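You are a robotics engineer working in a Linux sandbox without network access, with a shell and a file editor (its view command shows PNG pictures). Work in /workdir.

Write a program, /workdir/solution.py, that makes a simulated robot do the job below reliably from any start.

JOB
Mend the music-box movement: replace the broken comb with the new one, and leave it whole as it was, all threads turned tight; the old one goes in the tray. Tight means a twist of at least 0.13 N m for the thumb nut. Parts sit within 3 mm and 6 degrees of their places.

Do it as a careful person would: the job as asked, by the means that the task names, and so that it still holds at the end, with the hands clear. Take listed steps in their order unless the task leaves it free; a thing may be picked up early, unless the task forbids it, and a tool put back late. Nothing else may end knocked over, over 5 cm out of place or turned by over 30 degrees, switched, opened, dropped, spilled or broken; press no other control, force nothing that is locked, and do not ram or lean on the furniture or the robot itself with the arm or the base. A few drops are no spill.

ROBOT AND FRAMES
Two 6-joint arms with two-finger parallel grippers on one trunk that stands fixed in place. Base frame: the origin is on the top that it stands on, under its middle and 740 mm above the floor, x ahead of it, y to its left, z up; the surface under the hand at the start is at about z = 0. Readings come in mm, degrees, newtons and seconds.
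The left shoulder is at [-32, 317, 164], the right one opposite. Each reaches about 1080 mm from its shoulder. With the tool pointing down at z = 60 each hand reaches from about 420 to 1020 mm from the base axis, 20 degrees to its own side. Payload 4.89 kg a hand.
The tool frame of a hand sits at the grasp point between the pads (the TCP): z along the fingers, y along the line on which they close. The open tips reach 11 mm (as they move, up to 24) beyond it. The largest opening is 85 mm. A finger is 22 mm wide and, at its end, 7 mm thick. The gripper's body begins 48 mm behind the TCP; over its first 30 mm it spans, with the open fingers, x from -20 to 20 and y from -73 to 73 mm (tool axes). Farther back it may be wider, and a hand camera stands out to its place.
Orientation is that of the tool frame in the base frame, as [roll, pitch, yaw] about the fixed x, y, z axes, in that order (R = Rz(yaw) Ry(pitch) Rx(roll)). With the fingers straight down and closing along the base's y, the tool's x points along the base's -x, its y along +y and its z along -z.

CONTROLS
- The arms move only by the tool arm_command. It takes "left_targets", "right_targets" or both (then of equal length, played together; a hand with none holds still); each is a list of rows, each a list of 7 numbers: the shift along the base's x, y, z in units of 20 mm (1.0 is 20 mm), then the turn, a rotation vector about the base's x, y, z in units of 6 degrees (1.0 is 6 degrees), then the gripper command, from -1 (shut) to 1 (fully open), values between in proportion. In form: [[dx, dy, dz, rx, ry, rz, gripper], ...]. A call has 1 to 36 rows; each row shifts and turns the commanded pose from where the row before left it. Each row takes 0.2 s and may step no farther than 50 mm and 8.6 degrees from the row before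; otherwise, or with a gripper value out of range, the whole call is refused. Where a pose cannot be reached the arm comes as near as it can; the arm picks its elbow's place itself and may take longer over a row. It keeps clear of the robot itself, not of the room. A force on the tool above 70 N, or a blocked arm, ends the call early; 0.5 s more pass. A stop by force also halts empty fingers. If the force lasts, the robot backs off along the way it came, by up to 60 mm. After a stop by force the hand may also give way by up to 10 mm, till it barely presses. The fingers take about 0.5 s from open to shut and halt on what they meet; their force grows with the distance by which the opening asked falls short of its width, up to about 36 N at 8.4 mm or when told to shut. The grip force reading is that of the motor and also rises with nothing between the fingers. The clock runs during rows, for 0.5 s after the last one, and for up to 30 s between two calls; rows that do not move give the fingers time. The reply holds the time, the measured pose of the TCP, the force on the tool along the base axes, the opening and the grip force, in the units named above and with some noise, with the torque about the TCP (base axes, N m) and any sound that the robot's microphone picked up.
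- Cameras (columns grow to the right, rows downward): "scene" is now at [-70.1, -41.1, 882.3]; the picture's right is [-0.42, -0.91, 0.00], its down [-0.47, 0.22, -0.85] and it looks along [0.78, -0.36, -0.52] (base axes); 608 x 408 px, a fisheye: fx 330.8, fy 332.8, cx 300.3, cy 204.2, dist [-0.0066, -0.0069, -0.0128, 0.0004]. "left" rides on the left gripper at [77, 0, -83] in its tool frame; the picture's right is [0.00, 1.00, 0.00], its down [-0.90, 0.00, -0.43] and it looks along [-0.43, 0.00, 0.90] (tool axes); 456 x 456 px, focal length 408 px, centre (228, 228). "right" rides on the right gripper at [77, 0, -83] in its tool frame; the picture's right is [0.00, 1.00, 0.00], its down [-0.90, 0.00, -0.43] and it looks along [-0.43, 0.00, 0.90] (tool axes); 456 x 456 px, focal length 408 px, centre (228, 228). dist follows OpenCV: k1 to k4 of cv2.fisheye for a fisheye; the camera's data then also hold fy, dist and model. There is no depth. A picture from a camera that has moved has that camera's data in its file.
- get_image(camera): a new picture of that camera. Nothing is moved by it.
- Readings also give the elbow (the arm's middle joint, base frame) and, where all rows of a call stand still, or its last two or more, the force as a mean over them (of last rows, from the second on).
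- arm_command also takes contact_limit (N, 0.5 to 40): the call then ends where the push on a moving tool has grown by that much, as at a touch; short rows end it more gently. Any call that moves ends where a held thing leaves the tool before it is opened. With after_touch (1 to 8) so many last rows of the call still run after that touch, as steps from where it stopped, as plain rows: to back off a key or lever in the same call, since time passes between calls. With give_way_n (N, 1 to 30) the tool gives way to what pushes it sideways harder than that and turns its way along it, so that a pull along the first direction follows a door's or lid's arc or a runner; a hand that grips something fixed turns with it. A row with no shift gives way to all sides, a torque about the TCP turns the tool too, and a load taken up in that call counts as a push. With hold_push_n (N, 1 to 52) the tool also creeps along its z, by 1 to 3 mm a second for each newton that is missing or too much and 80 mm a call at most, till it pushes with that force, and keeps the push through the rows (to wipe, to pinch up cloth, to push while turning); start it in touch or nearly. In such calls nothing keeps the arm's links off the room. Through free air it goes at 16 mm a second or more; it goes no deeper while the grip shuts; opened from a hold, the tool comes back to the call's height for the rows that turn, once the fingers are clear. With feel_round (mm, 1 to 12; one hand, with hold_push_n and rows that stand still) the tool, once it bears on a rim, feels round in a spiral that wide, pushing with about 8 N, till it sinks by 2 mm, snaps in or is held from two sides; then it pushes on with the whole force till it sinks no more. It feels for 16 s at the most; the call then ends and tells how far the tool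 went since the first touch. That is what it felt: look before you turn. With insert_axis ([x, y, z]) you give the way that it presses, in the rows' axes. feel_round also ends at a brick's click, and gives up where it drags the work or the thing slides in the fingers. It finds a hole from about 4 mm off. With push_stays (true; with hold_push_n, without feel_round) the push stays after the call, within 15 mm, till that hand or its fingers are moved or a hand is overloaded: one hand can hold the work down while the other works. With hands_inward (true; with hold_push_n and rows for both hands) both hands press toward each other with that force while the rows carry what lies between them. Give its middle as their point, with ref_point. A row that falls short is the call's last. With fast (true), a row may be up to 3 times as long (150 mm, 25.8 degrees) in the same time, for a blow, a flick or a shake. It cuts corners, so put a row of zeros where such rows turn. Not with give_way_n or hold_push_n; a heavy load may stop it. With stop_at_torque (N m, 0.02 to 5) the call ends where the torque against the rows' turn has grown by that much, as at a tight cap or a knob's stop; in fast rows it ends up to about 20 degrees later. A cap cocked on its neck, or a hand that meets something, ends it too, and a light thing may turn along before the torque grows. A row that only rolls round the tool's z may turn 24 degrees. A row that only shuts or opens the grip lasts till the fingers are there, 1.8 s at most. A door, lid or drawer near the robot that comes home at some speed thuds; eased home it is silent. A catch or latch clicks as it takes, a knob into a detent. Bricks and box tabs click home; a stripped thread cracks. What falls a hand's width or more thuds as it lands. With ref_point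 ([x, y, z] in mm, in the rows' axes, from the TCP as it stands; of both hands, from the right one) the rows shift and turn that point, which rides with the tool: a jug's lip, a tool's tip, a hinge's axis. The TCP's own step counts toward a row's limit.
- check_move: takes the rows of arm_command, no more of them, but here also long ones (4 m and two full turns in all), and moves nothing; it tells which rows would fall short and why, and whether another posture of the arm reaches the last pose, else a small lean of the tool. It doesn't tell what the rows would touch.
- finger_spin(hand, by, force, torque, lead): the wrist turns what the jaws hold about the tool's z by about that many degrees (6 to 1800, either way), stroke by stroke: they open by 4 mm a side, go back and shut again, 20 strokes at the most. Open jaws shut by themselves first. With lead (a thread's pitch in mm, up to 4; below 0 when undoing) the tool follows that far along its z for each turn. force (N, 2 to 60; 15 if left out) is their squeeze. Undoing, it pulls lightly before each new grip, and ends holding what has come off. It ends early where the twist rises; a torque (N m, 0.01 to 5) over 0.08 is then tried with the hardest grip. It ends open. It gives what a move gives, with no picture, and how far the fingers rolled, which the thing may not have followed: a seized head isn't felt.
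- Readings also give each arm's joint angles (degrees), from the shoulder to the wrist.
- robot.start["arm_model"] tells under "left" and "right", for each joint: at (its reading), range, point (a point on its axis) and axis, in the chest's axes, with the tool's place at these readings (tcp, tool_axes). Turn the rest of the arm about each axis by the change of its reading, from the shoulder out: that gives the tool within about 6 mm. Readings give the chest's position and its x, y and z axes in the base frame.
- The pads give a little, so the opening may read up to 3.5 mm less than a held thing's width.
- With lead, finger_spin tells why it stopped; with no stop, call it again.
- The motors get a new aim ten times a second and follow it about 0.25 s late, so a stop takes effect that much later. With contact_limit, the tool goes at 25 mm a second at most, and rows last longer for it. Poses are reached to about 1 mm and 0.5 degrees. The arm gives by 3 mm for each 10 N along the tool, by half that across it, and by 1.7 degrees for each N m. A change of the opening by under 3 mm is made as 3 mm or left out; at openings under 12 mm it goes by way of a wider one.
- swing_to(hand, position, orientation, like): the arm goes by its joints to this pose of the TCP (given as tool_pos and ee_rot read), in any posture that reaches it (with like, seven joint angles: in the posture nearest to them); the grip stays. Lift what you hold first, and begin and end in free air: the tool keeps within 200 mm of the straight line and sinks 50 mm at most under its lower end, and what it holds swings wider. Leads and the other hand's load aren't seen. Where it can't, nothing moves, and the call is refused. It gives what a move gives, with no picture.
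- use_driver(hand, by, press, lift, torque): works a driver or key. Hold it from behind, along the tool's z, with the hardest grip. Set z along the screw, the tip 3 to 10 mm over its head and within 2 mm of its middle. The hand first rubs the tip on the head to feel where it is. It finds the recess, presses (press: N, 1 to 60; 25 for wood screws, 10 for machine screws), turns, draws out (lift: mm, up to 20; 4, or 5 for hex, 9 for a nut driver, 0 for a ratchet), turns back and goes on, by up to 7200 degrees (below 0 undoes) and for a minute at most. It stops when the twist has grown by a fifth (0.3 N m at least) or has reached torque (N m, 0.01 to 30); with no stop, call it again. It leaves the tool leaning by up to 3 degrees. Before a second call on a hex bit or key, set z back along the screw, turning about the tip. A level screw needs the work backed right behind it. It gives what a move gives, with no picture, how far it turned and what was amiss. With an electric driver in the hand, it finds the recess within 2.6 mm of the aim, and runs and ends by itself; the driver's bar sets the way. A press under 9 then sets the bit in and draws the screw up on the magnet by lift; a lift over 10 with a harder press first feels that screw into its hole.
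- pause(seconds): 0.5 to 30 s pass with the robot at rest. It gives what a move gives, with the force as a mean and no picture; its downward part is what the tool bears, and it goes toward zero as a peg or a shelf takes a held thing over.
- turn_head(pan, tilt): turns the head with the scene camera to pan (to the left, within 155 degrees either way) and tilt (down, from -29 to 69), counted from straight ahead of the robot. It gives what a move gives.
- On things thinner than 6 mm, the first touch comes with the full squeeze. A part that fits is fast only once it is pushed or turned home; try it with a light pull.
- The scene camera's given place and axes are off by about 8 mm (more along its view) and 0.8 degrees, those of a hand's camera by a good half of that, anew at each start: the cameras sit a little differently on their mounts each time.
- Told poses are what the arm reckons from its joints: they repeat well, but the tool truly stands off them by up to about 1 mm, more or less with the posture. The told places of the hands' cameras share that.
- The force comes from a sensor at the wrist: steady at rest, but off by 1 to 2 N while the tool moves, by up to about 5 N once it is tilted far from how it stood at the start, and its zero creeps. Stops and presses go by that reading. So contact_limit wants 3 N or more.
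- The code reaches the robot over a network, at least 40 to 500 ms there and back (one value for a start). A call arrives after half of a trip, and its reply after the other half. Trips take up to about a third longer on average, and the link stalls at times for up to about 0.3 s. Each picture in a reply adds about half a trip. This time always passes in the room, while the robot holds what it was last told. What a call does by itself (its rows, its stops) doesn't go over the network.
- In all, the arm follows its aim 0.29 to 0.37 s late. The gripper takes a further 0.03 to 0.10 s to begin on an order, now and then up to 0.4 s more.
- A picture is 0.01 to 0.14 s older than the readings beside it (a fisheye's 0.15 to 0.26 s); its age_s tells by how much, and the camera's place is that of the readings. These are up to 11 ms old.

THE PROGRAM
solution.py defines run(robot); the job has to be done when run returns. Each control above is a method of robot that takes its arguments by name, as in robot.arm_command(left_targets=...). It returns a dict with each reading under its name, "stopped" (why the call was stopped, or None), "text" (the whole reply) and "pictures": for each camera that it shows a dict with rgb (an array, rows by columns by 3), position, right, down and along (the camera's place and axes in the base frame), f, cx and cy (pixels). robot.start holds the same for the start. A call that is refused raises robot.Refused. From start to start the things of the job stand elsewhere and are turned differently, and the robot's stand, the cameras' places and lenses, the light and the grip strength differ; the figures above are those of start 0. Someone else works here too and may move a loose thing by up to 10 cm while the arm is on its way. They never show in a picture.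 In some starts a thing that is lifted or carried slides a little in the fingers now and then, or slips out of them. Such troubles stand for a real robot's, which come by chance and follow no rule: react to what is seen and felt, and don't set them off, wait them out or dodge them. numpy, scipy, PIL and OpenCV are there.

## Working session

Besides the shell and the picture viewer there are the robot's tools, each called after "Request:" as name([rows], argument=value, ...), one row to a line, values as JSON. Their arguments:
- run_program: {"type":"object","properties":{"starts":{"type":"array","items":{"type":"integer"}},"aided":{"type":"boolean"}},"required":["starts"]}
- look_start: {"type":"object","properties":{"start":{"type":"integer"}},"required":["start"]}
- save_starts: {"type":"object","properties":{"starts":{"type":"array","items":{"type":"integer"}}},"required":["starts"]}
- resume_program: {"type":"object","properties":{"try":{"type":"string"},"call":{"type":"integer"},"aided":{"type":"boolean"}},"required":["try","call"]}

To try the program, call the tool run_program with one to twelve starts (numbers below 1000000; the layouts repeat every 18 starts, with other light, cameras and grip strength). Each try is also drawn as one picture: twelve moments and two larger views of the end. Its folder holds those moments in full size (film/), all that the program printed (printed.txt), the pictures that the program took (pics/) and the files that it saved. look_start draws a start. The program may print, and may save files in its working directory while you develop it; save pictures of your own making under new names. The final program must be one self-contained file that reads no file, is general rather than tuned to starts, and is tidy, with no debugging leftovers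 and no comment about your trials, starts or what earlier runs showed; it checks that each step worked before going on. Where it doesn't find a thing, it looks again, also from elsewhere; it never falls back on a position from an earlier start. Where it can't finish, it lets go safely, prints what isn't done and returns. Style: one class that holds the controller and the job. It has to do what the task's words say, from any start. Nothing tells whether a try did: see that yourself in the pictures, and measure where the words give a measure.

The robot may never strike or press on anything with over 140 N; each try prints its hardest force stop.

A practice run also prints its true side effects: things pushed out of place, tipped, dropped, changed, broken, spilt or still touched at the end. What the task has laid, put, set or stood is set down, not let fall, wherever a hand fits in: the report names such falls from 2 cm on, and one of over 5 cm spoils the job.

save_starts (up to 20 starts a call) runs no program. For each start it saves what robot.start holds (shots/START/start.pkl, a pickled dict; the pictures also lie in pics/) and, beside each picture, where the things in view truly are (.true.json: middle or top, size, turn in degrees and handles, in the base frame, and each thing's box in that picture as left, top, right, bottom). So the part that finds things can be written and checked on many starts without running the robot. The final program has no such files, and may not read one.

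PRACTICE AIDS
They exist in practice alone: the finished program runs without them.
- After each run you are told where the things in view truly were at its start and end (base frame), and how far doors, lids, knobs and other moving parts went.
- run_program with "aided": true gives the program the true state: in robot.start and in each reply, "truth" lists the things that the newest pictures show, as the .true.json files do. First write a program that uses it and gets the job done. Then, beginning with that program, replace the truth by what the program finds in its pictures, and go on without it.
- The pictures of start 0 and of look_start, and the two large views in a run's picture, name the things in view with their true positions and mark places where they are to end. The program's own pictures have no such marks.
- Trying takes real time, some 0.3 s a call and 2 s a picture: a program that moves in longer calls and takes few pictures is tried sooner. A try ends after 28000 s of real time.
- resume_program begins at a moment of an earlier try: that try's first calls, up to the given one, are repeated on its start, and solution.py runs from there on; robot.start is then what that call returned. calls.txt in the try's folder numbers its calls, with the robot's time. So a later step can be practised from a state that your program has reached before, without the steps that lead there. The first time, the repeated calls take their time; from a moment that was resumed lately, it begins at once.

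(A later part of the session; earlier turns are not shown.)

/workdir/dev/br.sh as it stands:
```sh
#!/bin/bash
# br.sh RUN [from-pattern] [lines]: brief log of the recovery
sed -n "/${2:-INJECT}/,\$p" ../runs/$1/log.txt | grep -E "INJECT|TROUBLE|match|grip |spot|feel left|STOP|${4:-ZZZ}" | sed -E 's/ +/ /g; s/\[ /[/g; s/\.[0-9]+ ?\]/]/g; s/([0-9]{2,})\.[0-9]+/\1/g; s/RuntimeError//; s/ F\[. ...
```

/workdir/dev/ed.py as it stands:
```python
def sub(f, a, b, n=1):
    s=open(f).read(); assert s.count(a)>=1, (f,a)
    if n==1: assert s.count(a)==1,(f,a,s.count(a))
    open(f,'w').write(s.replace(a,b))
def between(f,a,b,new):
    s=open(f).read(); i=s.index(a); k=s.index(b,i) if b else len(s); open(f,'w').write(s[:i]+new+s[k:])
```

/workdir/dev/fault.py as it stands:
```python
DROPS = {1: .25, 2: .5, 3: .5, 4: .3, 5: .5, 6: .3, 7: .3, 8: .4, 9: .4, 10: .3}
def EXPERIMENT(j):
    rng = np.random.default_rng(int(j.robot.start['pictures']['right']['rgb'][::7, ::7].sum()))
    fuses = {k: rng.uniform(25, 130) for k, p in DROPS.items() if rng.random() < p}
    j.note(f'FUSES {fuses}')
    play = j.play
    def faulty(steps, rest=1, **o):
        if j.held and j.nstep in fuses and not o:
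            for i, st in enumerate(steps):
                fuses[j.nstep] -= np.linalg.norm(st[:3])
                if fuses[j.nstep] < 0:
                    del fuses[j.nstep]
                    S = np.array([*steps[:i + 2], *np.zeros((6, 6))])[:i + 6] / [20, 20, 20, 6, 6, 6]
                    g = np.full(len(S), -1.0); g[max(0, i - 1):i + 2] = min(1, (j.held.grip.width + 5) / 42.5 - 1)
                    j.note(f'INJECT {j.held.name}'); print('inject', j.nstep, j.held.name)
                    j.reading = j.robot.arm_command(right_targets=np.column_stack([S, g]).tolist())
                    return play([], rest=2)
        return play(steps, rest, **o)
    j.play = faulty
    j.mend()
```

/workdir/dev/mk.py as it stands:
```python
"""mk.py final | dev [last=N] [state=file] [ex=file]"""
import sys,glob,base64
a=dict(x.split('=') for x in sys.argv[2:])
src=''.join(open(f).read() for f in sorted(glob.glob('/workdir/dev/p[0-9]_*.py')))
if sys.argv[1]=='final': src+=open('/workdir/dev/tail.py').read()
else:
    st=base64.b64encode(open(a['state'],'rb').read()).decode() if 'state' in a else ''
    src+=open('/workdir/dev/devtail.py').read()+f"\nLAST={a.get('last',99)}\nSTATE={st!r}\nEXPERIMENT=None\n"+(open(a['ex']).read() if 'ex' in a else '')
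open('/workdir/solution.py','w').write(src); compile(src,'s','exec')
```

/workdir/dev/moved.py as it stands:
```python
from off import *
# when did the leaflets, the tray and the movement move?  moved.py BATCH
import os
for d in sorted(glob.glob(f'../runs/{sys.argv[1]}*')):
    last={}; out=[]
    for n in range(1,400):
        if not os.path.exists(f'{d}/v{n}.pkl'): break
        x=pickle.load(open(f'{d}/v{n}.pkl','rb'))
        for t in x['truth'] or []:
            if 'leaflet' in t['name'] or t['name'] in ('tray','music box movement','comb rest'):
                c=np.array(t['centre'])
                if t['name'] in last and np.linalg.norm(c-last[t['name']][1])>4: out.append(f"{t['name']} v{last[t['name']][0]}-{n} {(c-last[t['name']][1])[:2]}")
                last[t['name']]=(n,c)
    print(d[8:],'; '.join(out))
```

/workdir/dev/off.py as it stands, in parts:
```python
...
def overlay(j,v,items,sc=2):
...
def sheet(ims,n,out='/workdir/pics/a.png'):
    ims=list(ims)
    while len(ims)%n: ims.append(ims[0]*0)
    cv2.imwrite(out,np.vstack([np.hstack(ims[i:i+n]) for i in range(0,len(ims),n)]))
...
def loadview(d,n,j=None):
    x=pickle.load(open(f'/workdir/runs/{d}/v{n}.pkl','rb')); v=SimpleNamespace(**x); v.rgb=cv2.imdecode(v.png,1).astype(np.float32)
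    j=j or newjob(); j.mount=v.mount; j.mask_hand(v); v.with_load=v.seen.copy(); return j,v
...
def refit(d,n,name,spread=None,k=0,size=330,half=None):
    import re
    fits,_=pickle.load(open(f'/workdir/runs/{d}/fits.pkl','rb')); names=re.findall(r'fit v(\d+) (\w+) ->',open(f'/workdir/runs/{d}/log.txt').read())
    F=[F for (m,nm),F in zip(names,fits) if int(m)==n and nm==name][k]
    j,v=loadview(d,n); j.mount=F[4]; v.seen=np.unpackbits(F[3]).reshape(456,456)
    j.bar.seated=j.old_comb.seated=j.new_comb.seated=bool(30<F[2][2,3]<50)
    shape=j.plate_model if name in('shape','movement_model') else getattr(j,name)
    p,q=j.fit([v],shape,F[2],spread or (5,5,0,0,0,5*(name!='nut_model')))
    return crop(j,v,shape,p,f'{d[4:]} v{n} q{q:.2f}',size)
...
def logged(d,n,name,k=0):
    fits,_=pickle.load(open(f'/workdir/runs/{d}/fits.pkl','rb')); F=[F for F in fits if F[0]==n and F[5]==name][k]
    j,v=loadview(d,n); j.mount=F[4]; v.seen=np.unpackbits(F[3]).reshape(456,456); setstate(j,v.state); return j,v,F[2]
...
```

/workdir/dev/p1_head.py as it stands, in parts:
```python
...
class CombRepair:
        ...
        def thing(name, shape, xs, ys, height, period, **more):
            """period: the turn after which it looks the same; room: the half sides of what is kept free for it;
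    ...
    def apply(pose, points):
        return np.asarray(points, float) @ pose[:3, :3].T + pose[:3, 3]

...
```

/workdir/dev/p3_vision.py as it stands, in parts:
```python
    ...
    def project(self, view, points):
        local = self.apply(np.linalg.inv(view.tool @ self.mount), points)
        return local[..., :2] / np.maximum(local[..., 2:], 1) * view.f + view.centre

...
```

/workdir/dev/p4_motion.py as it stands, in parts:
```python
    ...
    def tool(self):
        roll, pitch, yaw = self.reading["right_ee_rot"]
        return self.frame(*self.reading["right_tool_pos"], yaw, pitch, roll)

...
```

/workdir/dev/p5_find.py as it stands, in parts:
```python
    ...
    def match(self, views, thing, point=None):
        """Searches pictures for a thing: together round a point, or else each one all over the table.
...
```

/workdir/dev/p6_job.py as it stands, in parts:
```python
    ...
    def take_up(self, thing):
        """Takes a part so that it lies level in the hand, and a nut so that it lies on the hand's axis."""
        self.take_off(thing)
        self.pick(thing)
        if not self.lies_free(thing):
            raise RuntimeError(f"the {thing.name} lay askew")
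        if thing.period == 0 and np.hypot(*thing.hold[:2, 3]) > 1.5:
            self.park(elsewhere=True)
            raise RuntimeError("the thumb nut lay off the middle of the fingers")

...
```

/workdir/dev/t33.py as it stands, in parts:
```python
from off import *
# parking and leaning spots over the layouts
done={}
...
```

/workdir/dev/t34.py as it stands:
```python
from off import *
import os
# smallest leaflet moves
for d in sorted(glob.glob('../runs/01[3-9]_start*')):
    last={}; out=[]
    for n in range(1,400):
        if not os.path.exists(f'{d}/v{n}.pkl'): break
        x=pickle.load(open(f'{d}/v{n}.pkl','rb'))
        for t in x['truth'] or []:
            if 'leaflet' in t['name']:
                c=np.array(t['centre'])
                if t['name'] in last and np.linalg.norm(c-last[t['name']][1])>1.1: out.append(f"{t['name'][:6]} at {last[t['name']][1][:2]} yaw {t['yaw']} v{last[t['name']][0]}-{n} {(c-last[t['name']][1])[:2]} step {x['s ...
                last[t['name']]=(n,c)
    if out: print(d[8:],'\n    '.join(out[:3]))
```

```bash
cd /workdir/dev && python3 - <<'E'
from ed import *
sub('p6_job.py','np.hypot(*thing.hold[:2, 3]) > 1.5','np.hypot(*thing.grasp[:2, 3]) > 1')
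s=open('fault.py').read()
open('fault_nuts.py','w').write(s.replace('DROPS = {1: .25, 2: .5, 3: .5, 4: .3, 5: .5, 6: .3, 7: .3, 8: .4, 9: .4, 10: .3}','DROPS = {2: 1, 3: 1}').replace('rng.uniform(25, 130)','rng.uniform(40, 170)'))
E
python3 mk.py dev last=4 ex=fault_nuts.py
```

```text
(no output)
```

Request:
run_program(starts=[33,36,39,41,42,28,37,32,27,29,31,34], aided=true)

```text
start 33: the program ran to its end; ended at 574 s after 93 calls; force stops 0; side effects: none; picture: runs/020_start33/film.png
truly, at the start (base frame, mm): music box movement middle [734.0, -381.0, 31.0], turned -41.0 degrees; new comb middle [514.0, -352.0, 16.0], turned -2.0 degrees; clamp bar middle [701.0, -389.0, 48.0], turned -41.0 degrees; dust cover middle [734.0, -381.0, 61.0], turned -41.0 degrees; thumb nut middle [680.0, -372.0, 61.0], turned -41.0 degrees; thumb nut middle [721.0, -407.0, 61.0], turned -41.0 degrees; broken comb middle [708.0, -381.0, 40.0], turned -41.0 degrees; scrap top [975.0, -275.0, 4.0], turned 0.0 degrees; thread stand leaflet middle [430.0, -84.0, 133.0], turned -180.0 degrees; lower mast middle [348.0, 115.0, 62.0], turned -180.0 degrees; peg block middle [320.0, 115.0, 11.0], turned -180.0 degrees; red thread cone middle [200.0, 130.0, 50.0], turned 180.0 degrees; comb rest middle [514.0, -354.0, 6.0], turned -2.0 degrees; blue thread cone middle [315.0, 220.0, 50.0], turned -180.0 degrees; thread stand base middle [500.0, 200.0, 34.0], turned 180.0 degrees; yellow thread cone middle [210.0, 230.0, 50.0], turned -180.0 degrees
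truly, at the end (base frame, mm): music box movement middle [732.0, -382.0, 31.0], turned -41.0 degrees; new comb middle [514.0, -352.0, 16.0], turned -2.0 degrees; clamp bar middle [699.0, -389.0, 49.0], turned -41.0 degrees; dust cover middle [557.0, -485.0, 39.0], turned 0.0 degrees; thumb nut middle [838.0, -365.0, 8.0], turned -67.0 degrees; broken comb middle [706.0, -381.0, 40.0], turned -41.0 degrees; scrap top [975.0, -275.0, 4.0], turned 0.0 degrees; thread stand leaflet middle [430.0, -84.0, 133.0], turned -180.0 degrees; tray middle [975.0, -275.0, 11.0], turned 0.0 degrees; lower mast middle [348.0, 115.0, 62.0], turned -180.0 degrees; music box leaflet middle [867.0, -73.0, 133.0], turned 1.0 degrees; peg block middle [320.0, 115.0, 11.0], turned -180.0 degrees; red thread cone middle [200.0, 130.0, 50.0], turned 180.0 degrees; blue thread cone middle [315.0, 220.0, 50.0], turned -180.0 degrees; thread stand base middle [500.0, 200.0, 34.0], turned 180.0 degrees; yellow thread cone middle [210.0, 230.0, 50.0], turned -180.0 degrees
inject 2 thumb nut
Trying again: the thumb nut slipped out of the fingers.
inject 3 thumb nut
Trying again: the thumb nut slipped out of the fingers.
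The movement is mended.

start 36: the program ran to its end; ended at 764 s after 180 calls; force stops 0; side effects: none; picture: runs/020_start36/film.png
truly, at the start (base frame, mm): music box movement middle [632.0, -435.0, 31.0], turned 23.0 degrees; new comb middle [424.0, -417.0, 16.0], turned -2.0 degrees; clamp bar middle [624.0, -468.0, 48.0], turned 23.0 degrees; dust cover middle [632.0, -435.0, 61.0], turned 23.0 degrees; thumb nut middle [599.0, -478.0, 61.0], turned 23.0 degrees; thumb nut middle [649.0, -458.0, 61.0], turned 23.0 degrees; broken comb middle [620.0, -457.0, 40.0], turned 23.0 degrees; scrap top [925.0, -325.0, 4.0], turned 0.0 degrees; thread stand leaflet middle [380.0, -134.0, 133.0], turned -180.0 degrees; lower mast middle [298.0, 65.0, 62.0], turned -180.0 degrees; comb rest middle [424.0, -419.0, 6.0], turned -2.0 degrees; peg block middle [270.0, 65.0, 11.0], turned -180.0 degrees; blue thread cone middle [265.0, 170.0, 50.0], turned -180.0 degrees; thread stand base middle [450.0, 150.0, 34.0], turned 180.0 degrees; red thread cone middle [150.0, 80.0, 50.0], turned 180.0 degrees; cone cup middle [635.0, 49.0, 6.0], turned 180.0 degrees
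truly, at the end (base frame, mm): music box movement middle [630.0, -435.0, 31.0], turned 22.0 degrees; new comb middle [424.0, -417.0, 16.0], turned -2.0 degrees; clamp bar middle [622.0, -468.0, 49.0], turned 23.0 degrees; dust cover middle [858.0, -483.0, 39.0], turned 90.0 degrees; thumb nut middle [330.0, -503.0, 8.0], turned 57.0 degrees; broken comb middle [617.0, -457.0, 40.0], turned 23.0 degrees; scrap top [925.0, -325.0, 4.0], turned 0.0 degrees; comb rest middle [424.0, -419.0, 6.0], turned -2.0 degrees; thread stand leaflet middle [380.0, -134.0, 133.0], turned -180.0 degrees; lower mast middle [298.0, 65.0, 62.0], turned -180.0 degrees; peg block middle [270.0, 65.0, 11.0], turned -180.0 degrees; blue thread cone middle [265.0, 170.0, 50.0], turned -180.0 degrees; thread stand base middle [450.0, 150.0, 34.0], turned 180.0 degrees; red thread cone middle [150.0, 80.0, 50.0], turned 180.0 degrees; cone cup middle [635.0, 49.0, 6.0], turned 180.0 degrees; yellow thread cone middle [160.0, 180.0, 50.0], turned -180.0 degrees
inject 2 thumb nut
Trying again: the thumb nut slipped out of the fingers.
inject 3 thumb nut
Trying again: the thumb nut slipped out of the fingers.
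The movement is mended.

start 39: the program ran to its end; ended at 824 s after 193 calls; force stops 0; side effects: none; picture: runs/020_start39/film.png
truly, at the start (base frame, mm): music box movement middle [738.0, -333.0, 31.0], turned -3.0 degrees; new comb middle [515.0, -376.0, 16.0], turned 12.0 degrees; clamp bar middle [716.0, -360.0, 48.0], turned -3.0 degrees; dust cover middle [738.0, -333.0, 61.0], turned -3.0 degrees; thumb nut middle [690.0, -359.0, 61.0], turned -3.0 degrees; thumb nut middle [743.0, -361.0, 61.0], turned -3.0 degrees; broken comb middle [717.0, -348.0, 40.0], turned -3.0 degrees; scrap top [975.0, -325.0, 4.0], turned 0.0 degrees; thread stand leaflet middle [430.0, -134.0, 133.0], turned -180.0 degrees; cone cup middle [685.0, 49.0, 6.0], turned 180.0 degrees; lower mast middle [348.0, 65.0, 62.0], turned -180.0 degrees; thread stand base middle [500.0, 150.0, 34.0], turned 180.0 degrees; cone cup middle [680.0, 137.0, 6.0], turned 180.0 degrees; comb rest middle [515.0, -377.0, 6.0], turned 12.0 degrees; cone holder middle [794.0, 54.0, 20.0], turned -180.0 degrees; cone holder middle [782.0, 127.0, 20.0], turned -180.0 degrees
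truly, at the end (base frame, mm): music box movement middle [736.0, -333.0, 31.0], turned -4.0 degrees; new comb middle [515.0, -376.0, 16.0], turned 12.0 degrees; clamp bar middle [715.0, -360.0, 49.0], turned -4.0 degrees; dust cover middle [717.0, -493.0, 39.0], turned 0.0 degrees; thumb nut middle [458.0, -485.0, 8.0], turned -134.0 degrees; broken comb middle [715.0, -348.0, 40.0], turned -4.0 degrees; scrap top [975.0, -325.0, 4.0], turned 0.0 degrees; comb rest middle [515.0, -377.0, 6.0], turned 12.0 degrees; thread stand leaflet middle [430.0, -134.0, 133.0], turned -180.0 degrees; cone cup middle [685.0, 49.0, 6.0], turned 180.0 degrees; lower mast middle [348.0, 65.0, 62.0], turned -180.0 degrees; thread stand base middle [500.0, 150.0, 34.0], turned 180.0 degrees; cone cup middle [680.0, 137.0, 6.0], turned 180.0 degrees; cone holder middle [794.0, 54.0, 20.0], turned -180.0 degrees; cone holder middle [782.0, 127.0, 20.0], turned -180.0 degrees; peg block middle [320.0, 65.0, 11.0], turned -180.0 degrees
inject 2 thumb nut
Trying again: the thumb nut slipped out of the fingers.
inject 3 thumb nut
Trying again: the thumb nut slipped out of the fingers.
Trying again: the fingers missed the thumb nut.
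The movement is mended.

start 41: the program ran to its end; ended at 814 s after 181 calls; force stops 0; side effects: none; picture: runs/020_start41/film.png
truly, at the start (base frame, mm): music box movement middle [729.0, -328.0, 31.0], turned -39.0 degrees; new comb middle [533.0, -231.0, 16.0], turned 9.0 degrees; clamp bar middle [696.0, -337.0, 48.0], turned -39.0 degrees; dust cover middle [730.0, -328.0, 61.0], turned -39.0 degrees; thumb nut middle [717.0, -354.0, 61.0], turned -39.0 degrees; broken comb middle [704.0, -328.0, 40.0], turned -39.0 degrees; scrap top [975.0, -275.0, 4.0], turned 0.0 degrees; thread stand leaflet middle [430.0, -84.0, 133.0], turned -180.0 degrees; lower mast middle [348.0, 115.0, 62.0], turned -180.0 degrees; peg block middle [320.0, 115.0, 11.0], turned -180.0 degrees; comb rest middle [534.0, -232.0, 6.0], turned 9.0 degrees; thread stand base middle [500.0, 200.0, 34.0], turned 180.0 degrees; cone cup middle [685.0, 99.0, 6.0], turned 180.0 degrees; blue thread cone middle [315.0, 220.0, 50.0], turned -180.0 degrees; red thread cone middle [200.0, 130.0, 50.0], turned 180.0 degrees; cone cup middle [680.0, 187.0, 6.0], turned 180.0 degrees
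truly, at the end (base frame, mm): music box movement middle [728.0, -329.0, 31.0], turned -40.0 degrees; new comb middle [533.0, -231.0, 16.0], turned 9.0 degrees; clamp bar middle [695.0, -337.0, 49.0], turned -40.0 degrees; dust cover middle [592.0, -442.0, 39.0], turned -31.0 degrees; thumb nut middle [405.0, -343.0, 8.0], turned 61.0 degrees; thumb nut middle [372.0, -404.0, 8.0], turned -178.0 degrees; broken comb middle [702.0, -328.0, 40.0], turned -40.0 degrees; scrap top [975.0, -275.0, 4.0], turned 0.0 degrees; thread stand leaflet middle [430.0, -84.0, 133.0], turned -180.0 degrees; lower mast middle [348.0, 115.0, 62.0], turned -180.0 degrees; peg block middle [320.0, 115.0, 11.0], turned -180.0 degrees; thread stand base middle [500.0, 200.0, 34.0], turned 180.0 degrees; cone cup middle [685.0, 99.0, 6.0], turned 180.0 degrees; blue thread cone middle [315.0, 220.0, 50.0], turned -180.0 degrees; red thread cone middle [200.0, 130.0, 50.0], turned 180.0 degrees; cone cup middle [680.0, 187.0, 6.0], turned 180.0 degrees
inject 2 thumb nut
Trying again: the thumb nut slipped out of the fingers.
inject 3 thumb nut
Trying again: the thumb nut slipped out of the fingers.
The movement is mended.

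start 42: the program ran to its end; ended at 620 s after 115 calls; force stops 0; side effects: none; picture: runs/020_start42/film.png
truly, at the start (base frame, mm): music box movement middle [759.0, -339.0, 31.0], turned 7.0 degrees; new comb middle [489.0, -295.0, 16.0], turned -17.0 degrees; clamp bar middle [743.0, -370.0, 48.0], turned 7.0 degrees; dust cover middle [759.0, -339.0, 61.0], turned 7.0 degrees; thumb nut middle [716.0, -373.0, 61.0], turned 7.0 degrees; broken comb middle [741.0, -358.0, 40.0], turned 7.0 degrees; scrap top [975.0, -275.0, 4.0], turned 0.0 degrees; thread stand leaflet middle [430.0, -84.0, 133.0], turned 180.0 degrees; cone cup middle [685.0, 99.0, 6.0], turned 180.0 degrees; cone holder middle [794.0, 104.0, 20.0], turned 180.0 degrees; cone cup middle [680.0, 187.0, 6.0], turned 180.0 degrees; music box leaflet middle [873.0, -85.0, 133.0], turned -1.0 degrees; thread stand base middle [500.0, 200.0, 34.0], turned 180.0 degrees; cone holder middle [782.0, 177.0, 20.0], turned 180.0 degrees; lower mast middle [348.0, 115.0, 62.0], turned 180.0 degrees; cone cup middle [675.0, 275.0, 6.0], turned 180.0 degrees
truly, at the end (base frame, mm): music box movement middle [758.0, -340.0, 31.0], turned 6.0 degrees; new comb middle [489.0, -295.0, 16.0], turned -17.0 degrees; clamp bar middle [741.0, -370.0, 49.0], turned 6.0 degrees; dust cover middle [548.0, -456.0, 39.0], turned 0.0 degrees; thumb nut middle [571.0, -342.0, 8.0], turned 173.0 degrees; broken comb middle [740.0, -358.0, 40.0], turned 6.0 degrees; scrap top [975.0, -275.0, 4.0], turned 0.0 degrees; comb rest middle [488.0, -297.0, 6.0], turned -17.0 degrees; thread stand leaflet middle [430.0, -84.0, 133.0], turned 180.0 degrees; cone cup middle [685.0, 99.0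, 6.0], turned 180.0 degrees; cone holder middle [794.0, 104.0, 20.0], turned 180.0 degrees; cone cup middle [680.0, 187.0, 6.0], turned 180.0 degrees; music box leaflet middle [873.0, -85.0, 133.0], turned -1.0 degrees; thread stand base middle [500.0, 200.0, 34.0], turned 180.0 degrees; cone holder middle [782.0, 177.0, 20.0], turned 180.0 degrees; lower mast middle [348.0, 115.0, 62.0], turned 180.0 degrees
inject 3 thumb nut
Trying again: the thumb nut slipped out of the fingers.
The movement is mended.

start 28: the program ran to its end; ended at 1532 s after 172 calls; force stops 0; side effects: none; picture: runs/020_start28/film.png
truly, at the start (base frame, mm): music box movement middle [511.0, -475.0, 31.0], turned 22.0 degrees; new comb middle [432.0, -316.0, 16.0], turned -31.0 degrees; clamp bar middle [503.0, -508.0, 48.0], turned 22.0 degrees; dust cover middle [511.0, -475.0, 61.0], turned 22.0 degrees; broken comb middle [499.0, -498.0, 40.0], turned 22.0 degrees; scrap top [735.0, -365.0, 4.0], turned 177.0 degrees; thread stand leaflet middle [330.0, -134.0, 133.0], turned -180.0 degrees; lower mast middle [248.0, 65.0, 62.0], turned -180.0 degrees; thread stand base middle [400.0, 150.0, 34.0], turned 180.0 degrees; peg block middle [220.0, 65.0, 11.0], turned -180.0 degrees; blue thread cone middle [215.0, 170.0, 50.0], turned -180.0 degrees; cone cup middle [585.0, 49.0, 6.0], turned 180.0 degrees
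truly, at the end (base frame, mm): music box movement middle [508.0, -475.0, 31.0], turned 20.0 degrees; new comb middle [432.0, -316.0, 16.0], turned -31.0 degrees; dust cover middle [748.0, -500.0, 39.0], turned 0.0 degrees; thumb nut middle [623.0, -336.0, 8.0], turned 100.0 degrees; thumb nut middle [552.0, -328.0, 8.0], turned 11.0 degrees; broken comb middle [496.0, -497.0, 40.0], turned 19.0 degrees; scrap top [735.0, -365.0, 4.0], turned 177.0 degrees; tray middle [735.0, -365.0, 11.0], turned 177.0 degrees; music box leaflet middle [766.0, -187.0, 133.0], turned 0.0 degrees; thread stand leaflet middle [330.0, -134.0, 133.0], turned -180.0 degrees; lower mast middle [248.0, 65.0, 62.0], turned -180.0 degrees; cone cup middle [585.0, 49.0, 6.0], turned 180.0 degrees; cone holder middle [694.0, 54.0, 20.0], turned -180.0 degrees; thread stand base middle [400.0, 150.0, 34.0], turned 180.0 degrees; peg block middle [220.0, 65.0, 11.0], turned -180.0 degrees; blue thread cone middle [215.0, 170.0, 50.0], turned -180.0 degrees
inject 2 thumb nut
Trying again: the thumb nut slipped out of the fingers.
inject 3 thumb nut
Trying again: the thumb nut slipped out of the fingers.
Trying again: the thumb nut is not between the fingers.
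Trying again: the thumb nut does not come off.
Trying again: the thumb nut is not between the fingers.
Trying again: the fingers do not get round the thumb nut.
The movement is mended.

start 37: the program ran to its end; ended at 737 s after 190 calls; force stops 0; side effects: mb nut0 on the floor; picture: runs/020_start37/film.png
truly, at the start (base frame, mm): music box movement middle [583.0, -421.0, 31.0], turned -48.0 degrees; new comb middle [389.0, -414.0, 16.0], turned -34.0 degrees; clamp bar middle [549.0, -425.0, 48.0], turned -48.0 degrees; dust cover middle [583.0, -421.0, 61.0], turned -48.0 degrees; thumb nut middle [531.0, -405.0, 61.0], turned -48.0 degrees; thumb nut middle [567.0, -445.0, 61.0], turned -48.0 degrees; broken comb middle [558.0, -417.0, 40.0], turned -48.0 degrees; scrap top [825.0, -325.0, 4.0], turned 0.0 degrees; thread stand leaflet middle [280.0, -134.0, 133.0], turned 180.0 degrees; cone cup middle [535.0, 49.0, 6.0], turned 180.0 degrees; music box leaflet middle [716.0, -124.0, 133.0], turned 0.0 degrees; cone holder middle [644.0, 54.0, 20.0], turned 180.0 degrees; comb rest middle [389.0, -415.0, 6.0], turned -34.0 degrees; cone cup middle [530.0, 137.0, 6.0], turned 180.0 degrees; cone holder middle [632.0, 127.0, 20.0], turned 180.0 degrees; thread stand base middle [350.0, 150.0, 34.0], turned 180.0 degrees
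truly, at the end (base frame, mm): music box movement middle [582.0, -421.0, 31.0], turned -48.0 degrees; new comb middle [389.0, -414.0, 16.0], turned -34.0 degrees; clamp bar middle [548.0, -425.0, 48.0], turned -48.0 degrees; dust cover middle [820.0, -460.0, 39.0], turned 0.0 degrees; thumb nut middle [566.0, -445.0, 61.0], turned -48.0 degrees; broken comb middle [556.0, -417.0, 40.0], turned -48.0 degrees; scrap top [825.0, -325.0, 4.0], turned 0.0 degrees; thread stand leaflet middle [280.0, -134.0, 133.0], turned 180.0 degrees; music box leaflet middle [716.0, -124.0, 133.0], turned 0.0 degrees; tray middle [825.0, -325.0, 11.0], turned 0.0 degrees; cone cup middle [535.0, 49.0, 6.0], turned 180.0 degrees; cone holder middle [644.0, 54.0, 20.0], turned 180.0 degrees; cone cup middle [530.0, 137.0, 6.0], turned 180.0 degrees; cone holder middle [632.0, 127.0, 20.0], turned 180.0 degrees; thread stand base middle [350.0, 150.0, 34.0], turned 180.0 degrees; lower mast middle [198.0, 65.0, 62.0], turned 180.0 degrees
inject 2 thumb nut
Trying again: the thumb nut slipped out of the fingers.
Giving up: the thumb nut is not to be seen.
Not done: undoing a thumb nut; undoing a thumb nut

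start 32: the program ran to its end; ended at 619 s after 103 calls; force stops 0; side effects: none; picture: runs/020_start32/film.png
truly, at the start (base frame, mm): music box movement middle [744.0, -326.0, 31.0], turned -7.0 degrees; new comb middle [510.0, -292.0, 16.0], turned 28.0 degrees; clamp bar middle [721.0, -351.0, 48.0], turned -7.0 degrees; dust cover middle [744.0, -326.0, 61.0], turned -7.0 degrees; thumb nut middle [694.0, -348.0, 61.0], turned -7.0 degrees; thumb nut middle [748.0, -355.0, 61.0], turned -7.0 degrees; broken comb middle [722.0, -340.0, 40.0], turned -7.0 degrees; scrap top [1025.0, -225.0, 4.0], turned 0.0 degrees; thread stand leaflet middle [480.0, -34.0, 133.0], turned -180.0 degrees; lower mast middle [398.0, 165.0, 62.0], turned -180.0 degrees; peg block middle [370.0, 165.0, 11.0], turned -180.0 degrees; comb rest middle [510.0, -294.0, 6.0], turned 28.0 degrees; red thread cone middle [250.0, 180.0, 50.0], turned 180.0 degrees; blue thread cone middle [365.0, 270.0, 50.0], turned -180.0 degrees; thread stand base middle [550.0, 250.0, 34.0], turned 180.0 degrees; cone cup middle [735.0, 149.0, 6.0], turned 180.0 degrees
truly, at the end (base frame, mm): music box movement middle [743.0, -326.0, 31.0], turned -8.0 degrees; new comb middle [510.0, -292.0, 16.0], turned 28.0 degrees; clamp bar middle [719.0, -351.0, 49.0], turned -8.0 degrees; dust cover middle [349.0, -275.0, 39.0], turned 60.0 degrees; thumb nut middle [692.0, -417.0, 8.0], turned 45.0 degrees; thumb nut middle [758.0, -456.0, 8.0], turned 34.0 degrees; broken comb middle [720.0, -340.0, 40.0], turned -8.0 degrees; scrap top [1025.0, -225.0, 4.0], turned 0.0 degrees; thread stand leaflet middle [480.0, -34.0, 133.0], turned -180.0 degrees; lower mast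 middle [398.0, 165.0, 62.0], turned -180.0 degrees; peg block middle [370.0, 165.0, 11.0], turned -180.0 degrees; tray middle [1025.0, -225.0, 11.0], turned 0.0 degrees; red thread cone middle [250.0, 180.0, 50.0], turned 180.0 degrees; blue thread cone middle [365.0, 270.0, 50.0], turned -180.0 degrees; thread stand base middle [550.0, 250.0, 34.0], turned 180.0 degrees; cone cup middle [735.0, 149.0, 6.0], turned 180.0 degrees
inject 2 thumb nut
Trying again: the thumb nut slipped out of the fingers.
inject 3 thumb nut
Trying again: the thumb nut slipped out of the fingers.
The movement is mended.

start 27: the program ran to its end; ended at 741 s after 152 calls; force stops 0; side effects: none; picture: runs/020_start27/film.png
truly, at the start (base frame, mm): music box movement middle [611.0, -479.0, 31.0], turned -31.0 degrees; new comb middle [404.0, -411.0, 16.0], turned -11.0 degrees; clamp bar middle [579.0, -493.0, 48.0], turned -31.0 degrees; dust cover middle [611.0, -479.0, 61.0], turned -31.0 degrees; thumb nut middle [556.0, -479.0, 61.0], turned -31.0 degrees; broken comb middle [585.0, -483.0, 40.0], turned -31.0 degrees; scrap top [875.0, -375.0, 4.0], turned 0.0 degrees; thread stand leaflet middle [329.0, -179.0, 133.0], turned 179.0 degrees; lower mast middle [248.0, 15.0, 62.0], turned -180.0 degrees; thread stand base middle [400.0, 100.0, 34.0], turned -180.0 degrees; blue thread cone middle [215.0, 120.0, 50.0], turned -180.0 degrees; shaft block middle [-70.0, -228.0, 15.0], turned 0.0 degrees; tail boom middle [-73.0, -295.0, 25.0], turned 0.0 degrees; peg block middle [220.0, 15.0, 11.0], turned -180.0 degrees; cone cup middle [585.0, -1.0, 6.0], turned -180.0 degrees; cone cup middle [580.0, 87.0, 6.0], turned -180.0 degrees
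truly, at the end (base frame, mm): music box movement middle [609.0, -479.0, 31.0], turned -32.0 degrees; new comb middle [404.0, -411.0, 16.0], turned -11.0 degrees; clamp bar middle [577.0, -492.0, 49.0], turned -31.0 degrees; dust cover middle [377.0, -561.0, 39.0], turned 0.0 degrees; thumb nut middle [646.0, -339.0, 8.0], turned 128.0 degrees; thumb nut middle [488.0, -357.0, 8.0], turned 51.0 degrees; broken comb middle [583.0, -482.0, 40.0], turned -31.0 degrees; scrap top [875.0, -375.0, 4.0], turned 0.0 degrees; comb rest middle [404.0, -413.0, 6.0], turned -11.0 degrees; thread stand leaflet middle [336.0, -174.0, 133.0], turned 178.0 degrees; music box leaflet middle [765.0, -186.0, 133.0], turned 0.0 degrees; lower mast middle [248.0, 15.0, 62.0], turned -180.0 degrees; thread stand base middle [400.0, 100.0, 34.0], turned -180.0 degrees; blue thread cone middle [215.0, 120.0, 50.0], turned -180.0 degrees; tray middle [875.0, -375.0, 11.0], turned 0.0 degrees; peg block middle [220.0, 15.0, 11.0], turned -180.0 degrees
inject 2 thumb nut
Trying again: the thumb nut slipped out of the fingers.
inject 3 thumb nut
Trying again: the thumb nut slipped out of the fingers.
The movement is mended.

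start 29: the program ran to its end; ended at 694 s after 142 calls; force stops 0; side effects: none; picture: runs/020_start29/film.png
truly, at the start (base frame, mm): music box movement middle [653.0, -448.0, 31.0], turned -20.0 degrees; new comb middle [384.0, -452.0, 16.0], turned -22.0 degrees; clamp bar middle [625.0, -468.0, 48.0], turned -20.0 degrees; dust cover middle [653.0, -448.0, 61.0], turned -20.0 degrees; thumb nut middle [599.0, -458.0, 61.0], turned -20.0 degrees; thumb nut middle [650.0, -477.0, 61.0], turned -20.0 degrees; broken comb middle [629.0, -457.0, 40.0], turned -20.0 degrees; scrap top [875.0, -325.0, 4.0], turned 0.0 degrees; thread stand leaflet middle [330.0, -134.0, 133.0], turned -180.0 degrees; comb rest middle [384.0, -453.0, 6.0], turned -22.0 degrees; cone cup middle [585.0, 49.0, 6.0], turned 180.0 degrees; lower mast middle [248.0, 65.0, 62.0], turned -180.0 degrees; music box leaflet middle [765.0, -136.0, 133.0], turned 0.0 degrees; thread stand base middle [400.0, 150.0, 34.0], turned 180.0 degrees; cone holder middle [694.0, 54.0, 20.0], turned -180.0 degrees; cone cup middle [580.0, 137.0, 6.0], turned 180.0 degrees
truly, at the end (base frame, mm): music box movement middle [652.0, -448.0, 31.0], turned -21.0 degrees; new comb middle [384.0, -452.0, 16.0], turned -22.0 degrees; clamp bar middle [624.0, -466.0, 49.0], turned -21.0 degrees; dust cover middle [452.0, -320.0, 39.0], turned 0.0 degrees; thumb nut middle [470.0, -486.0, 8.0], turned -105.0 degrees; thumb nut middle [564.0, -557.0, 8.0], turned 0.0 degrees; broken comb middle [628.0, -456.0, 40.0], turned -21.0 degrees; scrap top [875.0, -325.0, 4.0], turned 0.0 degrees; thread stand leaflet middle [330.0, -134.0, 133.0], turned -180.0 degrees; cone cup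 middle [585.0, 49.0, 6.0], turned 180.0 degrees; tray middle [875.0, -325.0, 11.0], turned 0.0 degrees; lower mast middle [248.0, 65.0, 62.0], turned -180.0 degrees; music box leaflet middle [765.0, -136.0, 133.0], turned 0.0 degrees; thread stand base middle [400.0, 150.0, 34.0], turned 180.0 degrees; cone holder middle [694.0, 54.0, 20.0], turned -180.0 degrees; cone cup middle [580.0, 137.0, 6.0], turned 180.0 degrees
inject 2 thumb nut
Trying again: the thumb nut slipped out of the fingers.
The movement is mended.

start 31: the program ran to its end; ended at 851 s after 175 calls; force stops 0; side effects: none; picture: runs/020_start31/film.png
truly, at the start (base frame, mm): music box movement middle [678.0, -387.0, 31.0], turned 9.0 degrees; new comb middle [506.0, -293.0, 16.0], turned -37.0 degrees; clamp bar middle [662.0, -418.0, 48.0], turned 9.0 degrees; dust cover middle [678.0, -387.0, 61.0], turned 9.0 degrees; thumb nut middle [636.0, -422.0, 61.0], turned 9.0 degrees; thumb nut middle [689.0, -414.0, 61.0], turned 9.0 degrees; broken comb middle [661.0, -407.0, 40.0], turned 9.0 degrees; scrap top [925.0, -275.0, 4.0], turned 0.0 degrees; thread stand leaflet middle [380.0, -84.0, 133.0], turned -180.0 degrees; lower mast middle [298.0, 115.0, 62.0], turned -180.0 degrees; comb rest middle [505.0, -294.0, 6.0], turned -37.0 degrees
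truly, at the end (base frame, mm): music box movement middle [676.0, -386.0, 31.0], turned 8.0 degrees; new comb middle [506.0, -293.0, 16.0], turned -37.0 degrees; dust cover middle [465.0, -465.0, 39.0], turned 0.0 degrees; thumb nut middle [388.0, -314.0, 8.0], turned -179.0 degrees; broken comb middle [659.0, -405.0, 40.0], turned 8.0 degrees; scrap top [925.0, -275.0, 4.0], turned 0.0 degrees; comb rest middle [505.0, -294.0, 6.0], turned -37.0 degrees; thread stand leaflet middle [380.0, -84.0, 133.0], turned -180.0 degrees; lower mast middle [298.0, 115.0, 62.0], turned -180.0 degrees
inject 2 thumb nut
Trying again: the thumb nut slipped out of the fingers.
inject 3 thumb nut
Trying again: the thumb nut slipped out of the fingers.
Trying again: the fingers do not get round the thumb nut.
Trying again: the fingers do not get round the thumb nut.
The movement is mended.

start 34: the program ran to its end; ended at 799 s after 197 calls; force stops 0; side effects: mb nut0 on the floor; picture: runs/020_start34/film.png
truly, at the start (base frame, mm): music box movement middle [645.0, -386.0, 31.0], turned 41.0 degrees; new comb middle [416.0, -383.0, 16.0], turned 40.0 degrees; clamp bar middle [649.0, -420.0, 48.0], turned 41.0 degrees; dust cover middle [645.0, -386.0, 61.0], turned 41.0 degrees; thumb nut middle [628.0, -438.0, 61.0], turned 41.0 degrees; thumb nut middle [669.0, -402.0, 61.0], turned 41.0 degrees; broken comb middle [641.0, -411.0, 40.0], turned 41.0 degrees; scrap top [925.0, -275.0, 4.0], turned 0.0 degrees; thread stand leaflet middle [380.0, -84.0, 133.0], turned -180.0 degrees; comb rest middle [417.0, -384.0, 6.0], turned 40.0 degrees; lower mast middle [298.0, 115.0, 62.0], turned -180.0 degrees; cone cup middle [635.0, 99.0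, 6.0], turned 180.0 degrees; peg block middle [270.0, 115.0, 11.0], turned -180.0 degrees; thread stand base middle [450.0, 200.0, 34.0], turned 180.0 degrees; music box leaflet middle [819.0, -51.0, 133.0], turned -2.0 degrees; cone cup middle [630.0, 187.0, 6.0], turned 180.0 degrees
truly, at the end (base frame, mm): music box movement middle [644.0, -386.0, 31.0], turned 40.0 degrees; new comb middle [416.0, -383.0, 16.0], turned 40.0 degrees; clamp bar middle [647.0, -420.0, 48.0], turned 40.0 degrees; dust cover middle [849.0, -443.0, 39.0], turned 30.0 degrees; thumb nut middle [668.0, -402.0, 61.0], turned 40.0 degrees; broken comb middle [640.0, -411.0, 40.0], turned 40.0 degrees; scrap top [925.0, -275.0, 4.0], turned 0.0 degrees; thread stand leaflet middle [380.0, -84.0, 133.0], turned -180.0 degrees; tray middle [925.0, -275.0, 11.0], turned 0.0 degrees; comb rest middle [417.0, -384.0, 6.0], turned 40.0 degrees; music box leaflet middle [819.0, -51.0, 133.0], turned -2.0 degrees; lower mast middle [298.0, 115.0, 62.0], turned -180.0 degrees; cone cup middle [635.0, 99.0, 6.0], turned 180.0 degrees; peg block middle [270.0, 115.0, 11.0], turned -180.0 degrees; thread stand base middle [450.0, 200.0, 34.0], turned 180.0 degrees; cone cup middle [630.0, 187.0, 6.0], turned 180.0 degrees
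inject 2 thumb nut
Trying again: the thumb nut slipped out of the fingers.
Giving up: the thumb nut is not to be seen.
Not done: undoing a thumb nut; undoing a thumb nut
```

```bash
cd /workdir/dev; python3 moved.py 020; for d in ../runs/020_start*; do awk -v d=$(basename $d) '/leaning spot/{s=$0; f=1; next} f&&/STOP/{print d, s, "|", $3,$4,$5,$6; f=0}' $d/log.txt; done | sed -E 's/ +/ /g; s/leaning spot//' | cut -c1-200; sed -i 's/01\[3-9\]_start/02*_start/' t34.py; python3 t34.py; ./br.sh 020_start28 'STEP 3' 60 'finger' | cut -c1-170
```

```text
020_start27 
020_start28 
020_start29 
020_start31 
020_start32 
020_start33 
020_start34 
020_start36 
020_start37 
020_start39 
020_start41 
020_start42 
020_start27  [ 640. -340. 15. -15.] lean 64 clash 71 | t394.7 [639.5, -340.4, 20.9]
020_start27  [ 500. -360. 15. -15.] lean 52 clash 170 | t718.9 [500.1, -360.1, 23.4]
020_start29  [ 660. -320. 15. -0.] lean 64 clash 71 | t380.5 [659.8, -319.9, 25.7]
020_start29  [ 480. -480. 15. 30.] lean 56 clash 146 | t440.9 [479.7, -480.7, 25.3]
020_start31  [ 400. -320. 15. -15.] lean 64 clash 71 | t753.8 [399.8, -319.1, 25.5]
020_start31  [ 400. -320. 15. -15.] lean 64 clash 71 | t824.5 [399.1, -319.8, 20.7]
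020_start36  [ 440. -340. 15. -0.] lean 64 clash 71 | t373.2 [440.6, -340.3, 20.7]
020_start36  [ 340. -500. 15. 15.] lean 64 clash 71 | t682.6 [339.0, -500.2, 20.2]
020_start36  [ 340. -500. 15. 15.] lean 64 clash 71 | t741.6 [339.9, -500.4, 20.7]
020_start39  [ 460. -480. 15. 30.] lean 64 clash 71 | t739.9 [460.1, -479.3, 20.4]
020_start39  [ 460. -480. 15. 30.] lean 64 clash 71 | t801.2 [460.1, -479.1, 20.2]
020_start41  [ 420. -340. 15. 15.] lean 64 clash 71 | t384.1 [418.7, -340.6, 20.9]
020_start41  [ 380. -400. 15. 30.] lean 64 clash 71 | t726.2 [380.0, -400.6, 29.2]
020_start41  [ 380. -400. 15. 30.] lean 64 clash 71 | t790.5 [379.4, -399.9, 20.8]
020_start42  [ 580. -340. 15. 15.] lean 48 clash 201 | t599.4 [580.9, -339.7, 34.1]
020_start27 thread at [ 335. -175.] yaw 178.0 v1-2 [1. 1.] step 0 tool [ 674. -400.  392.]
 grip thumb nut jaws 36 at [0. 0. 26] yaw 21 lean 0
 feel left 0.28
 #87 finger [526, -498, 81] [-180, 0.0, -59] F[0.2, -0.3, -0] T[0.02, 0.03, -0] o32 g0.0 {'force': 30, 'by': -1800, 'lead': -0.8} 
 fingers rolled: -821 | strokes: 7
 #88 finger [526, -498, 83] [-179, 0.1, -60] F[0.6, 0.7, -0] T[-0.12, 0.08, -0] o32 g0.1 {'force': 30, 'by': -1800, 'lead': -0.8} 
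 fingers rolled: -900 | strokes: 6
 #89 finger [525, -498, 89] [-179, 0.4, -60] STOP it has come off its thread and is still held
 fingers rolled: -540 | strokes: 4
 spot thumb nut [552. -328. 0.12 -0. ]
INJECT thumb nut
TROUBLE ('the thumb nut slipped out of the fingers')
 grip thumb nut jaws 36 at [0. 0. 26] yaw 21 lean 0
 grip thumb nut jaws 36 at [0. 0. 26] yaw 21 lean 0
 feel left 0.68
 #104 finger [526, -498, 81] [179, 0.5, -174] F[0.2, 0.7, -0] T[-0.1, 0.01, -0] o12 g0.0 {'force': 30, 'by': -1800, 'lead': -0.8} 
 fingers rolled: -523 | strokes: 10
 #105 finger [525, -498, 85] [179, -0.3, 100] STOP the grip shut on nothing
 fingers rolled: -694 | strokes: 7
TROUBLE ('the thumb nut is not between the fingers')
 grip thumb nut jaws 36 at [0. 0. 26] yaw 21 lean 0
 grip thumb nut jaws 36 at [0. 0. 26] yaw 21 lean 0
 feel left 0.07
 #115 finger [525, -498, 80] [179, 0.5, -175] F[0.2, 0.3, -0] T[-0.05, 0.01, -0] o12 g0.1 {'force': 30, 'by': -1800, 'lead': -0.8} 
 fingers rolled: -523 | strokes: 10
 #116 finger [525, -498, 81] [179, 0.8, -171] F[0.5, 0.9, -0] T[-0.14, 0.07, -0] o12 g0.1 {'force': 30, 'by': -1800, 'lead': -0.8} 
 fingers rolled: -543 | strokes: 8
 #117 finger [525, -498, 82] [-178, 0.2, -51] F[0.5, 0.6, -0] T[-0.1, 0.07, -0] o12 g0.0 {'force': 30, 'by': -1800, 'lead': -0.8} 
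 fingers rolled: -840 | strokes: 6
 #118 finger [525, -498, 82] [179, 1.5, -163] F[0.5, 1.3, -0] T[-0.21, 0.06, -0] o12 g0.2 {'force': 30, 'by': -1800, 'lead': -0.8} 
 fingers rolled: -463 | strokes: 5
 #119 finger [524, -498, 82] [179, 1.8, -170] F[0.3, 0.8, -0] T[-0.13, 0.04, -0] o12 g0.0 {'force': 30, 'by': -1800, 'lead': -0.8} 
 fingers rolled: -533 | strokes: 8
 #120 finger [524, -498, 82] [179, 2.4, -176] F[0.0, 0.9, -0] T[-0.17, 0.01, -0] o12 g0.0 {'force': 30, 'by': -1800, 'lead': -0.8} 
 fingers rolled: -353 | strokes: 7
 #121 finger [524, -498, 82] [-177, -1.5, -40] F[0.3, 1.0, -0] T[-0.15, 0.04, -0] o12 g0.0 {'force': 30, 'by': -1800, 'lead': -0.8} 
 fingers rolled: -481 | strokes: 8
TROUBLE ('the thumb nut does not come off')
 grip thumb nut jaws 36 at [0. 0. 26] yaw 21 lean 0
 feel left -0.03
 #129 finger [525, -498, 81] [-179, 0.5, -175] F[0.0, 0.7, -0] T[-0.12, 0.0, -0] o12 g0.0 {'force': 30, 'by': -1800, 'lead': -0.8} 
 fingers rolled: -523 | strokes: 10
 #130 finger [524, -499, 81] [-179, 1.4, -171] F[0.2, 0.9, -0] T[-0.16, 0.03, -0] o12 g0.0 {'force': 30, 'by': -1800, 'lead': -0.8} 
 fingers rolled: -543 | strokes: 10
 #131 finger [523, -498, 85] [178, 1.2, 122] STOP the grip shut on nothing
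 fingers rolled: -707 | strokes: 6
TROUBLE ('the thumb nut is not between the fingers')
 grip thumb nut jaws 36 at [0. -0. 26] yaw 20 lean 0
 match [37, 38, 39] thumb nut at [525 -498 60] q 0.67 (8s) mid [547 -479 33] yaw 12 tilt 2 TRUE [([623, -336, 8], 0), ([548, -479, 35], 0)]
 grip thumb nut jaws 36 at [9.44 -2.53 26] yaw -3 lean 1
 #146 [557, -478, 65] [-178, 0.1, 177] STOP touch r5
 feel left 12
TROUBLE ('the fingers do not get round the thumb nut')
 grip thumb nut jaws 36 at [0. 0. 26] yaw 20 lean 0
 match [43, 44, 45] thumb nut at [547 -479 33] q 0.72 (7s) mid [548 -478 33] yaw 13 tilt 3 TRUE [([623, -336, 8], 0), ([548, -479, 35], 0)]
 grip thumb nut jaws 28 at [10 -2.69 26] yaw -2 lean 2
 feel left 1.06
 spot thumb nut [552. -328. 0.26 -0. ]
 #168 [562, -328, 26] [-179, -1.5, 175] STOP touch r11
 feel left 7.19
```

```bash
cd /workdir/dev && grep -n -A16 "INJECT" ../runs/020_start28/log.txt | sed -n '19,36p' | grep -E "view|fit" | cut -c1-150; python3 - <<'E'
from off import *
import re
# every 'sits' test of a nut: quality against the truth
rows=[];ims=[]
for d in sorted(glob.glob('../runs/01[89]_start*')+glob.glob('../runs/020_start*')):
    L=open(d+'/log.txt').read().split('\n'); d=d[8:]
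    for i,l in enumerate(L):
        m=re.match(r'    fit v(\d+) nut_model -> \[(.*?)\] q (\S+) moved',l)
        if m and 'shape' in L[i-1] and 'hold' not in L[i+1]:
            p=np.array(m[2].split(),float); n=int(m[1]); j,v=loadview(d,n)
            if v.tool[2,3]<115 or p[2]<35: continue
            there=any(t['name']=='thumb nut' and np.hypot(*(p[:2]-t['centre'][:2]))<3 and t['centre'][2]>58 for t in v.truth)
            rows.append((float(m[3]),there,d,n,p[2]))
rows.sort(reverse=True); print(len(rows)); print(rows[:14])
for q,there,d,n,z in rows[:8]:
    j,v,T=logged(d,n,'nut_model'); c=j.project(v,j.apply(T,[0,0,16])); im=overlay(j,v,[(j.nut_model,T)],4)
    im=cv2.getRectSubPix(im,(400,400),tuple(float(x) for x in (c+.5)*4)); cv2.putText(im,f'{d[4:]} v{n} q{q} {there}',(3,14),0,.5,(255,255,255)); ims.append(im)
sheet(ims,4)
E
```

```text
175-  view 28 at [ 527.   -498.7   118.2    21.24]
176-    fit v28 movement_model -> [ 509.98 -474.66    0.12   20.78] q 0.97 moved [-0.41 -0.31  0.   -0.23]
177-    fit v28 plate_model -> [ 509.98 -474.68    0.24   20.77] q 0.97 moved [-0.01 -0.02  0.12 -0.  ]
178-    fit v28 shape -> [ 510.05 -474.64    0.23   20.8 ] q 0.97 moved [ 0.07 -0.01  0.    0.02]
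179-    fit v28 nut_model -> [ 526.78 -498.49   59.94   20.8 ] q 0.75 moved [ 0.17 -0.24  6.7  -0.  ]
182-  view 29 at [ 527.   -498.5   118.1    20.77]
183-    fit v29 movement_model -> [ 509.99 -474.59    0.23   20.78] q 0.97 moved [-0.04  0.07  0.   -0.02]
163
[(0.95, True, '018_start38', 14, np.float64(56.7)), (0.75, False, '020_start28', 28, np.float64(59.94)), (0.64, False, '020_start28', 31, np.float64(60.16)), (0.29, False, '018_start39', 14, np.float64(46.88)), (0.18, False, '019_start39', 17, np.float64(45.7)), (0.16, False, '019_start32', 34, np.float64(52.12)), (0.16, False, '018_start32', 29, np.float64(52.07)), (0.14, False, '020_start36', 51, np.float64(52.45)), (0.14, False, '020_start36', 44, np.float64(52.12)), (0.14, False, '020_start36', 34, np.float64(52.46)), (0.14, False, '019_start32', 51, np.float64(52.3)), (0.13, False, '020_start41', 34, np.float64(54.6)), (0.13, False, '020_start37', 17, np.float64(51.66)), (0.13, False, '019_start39', 40, np.float64(47.89))]
```

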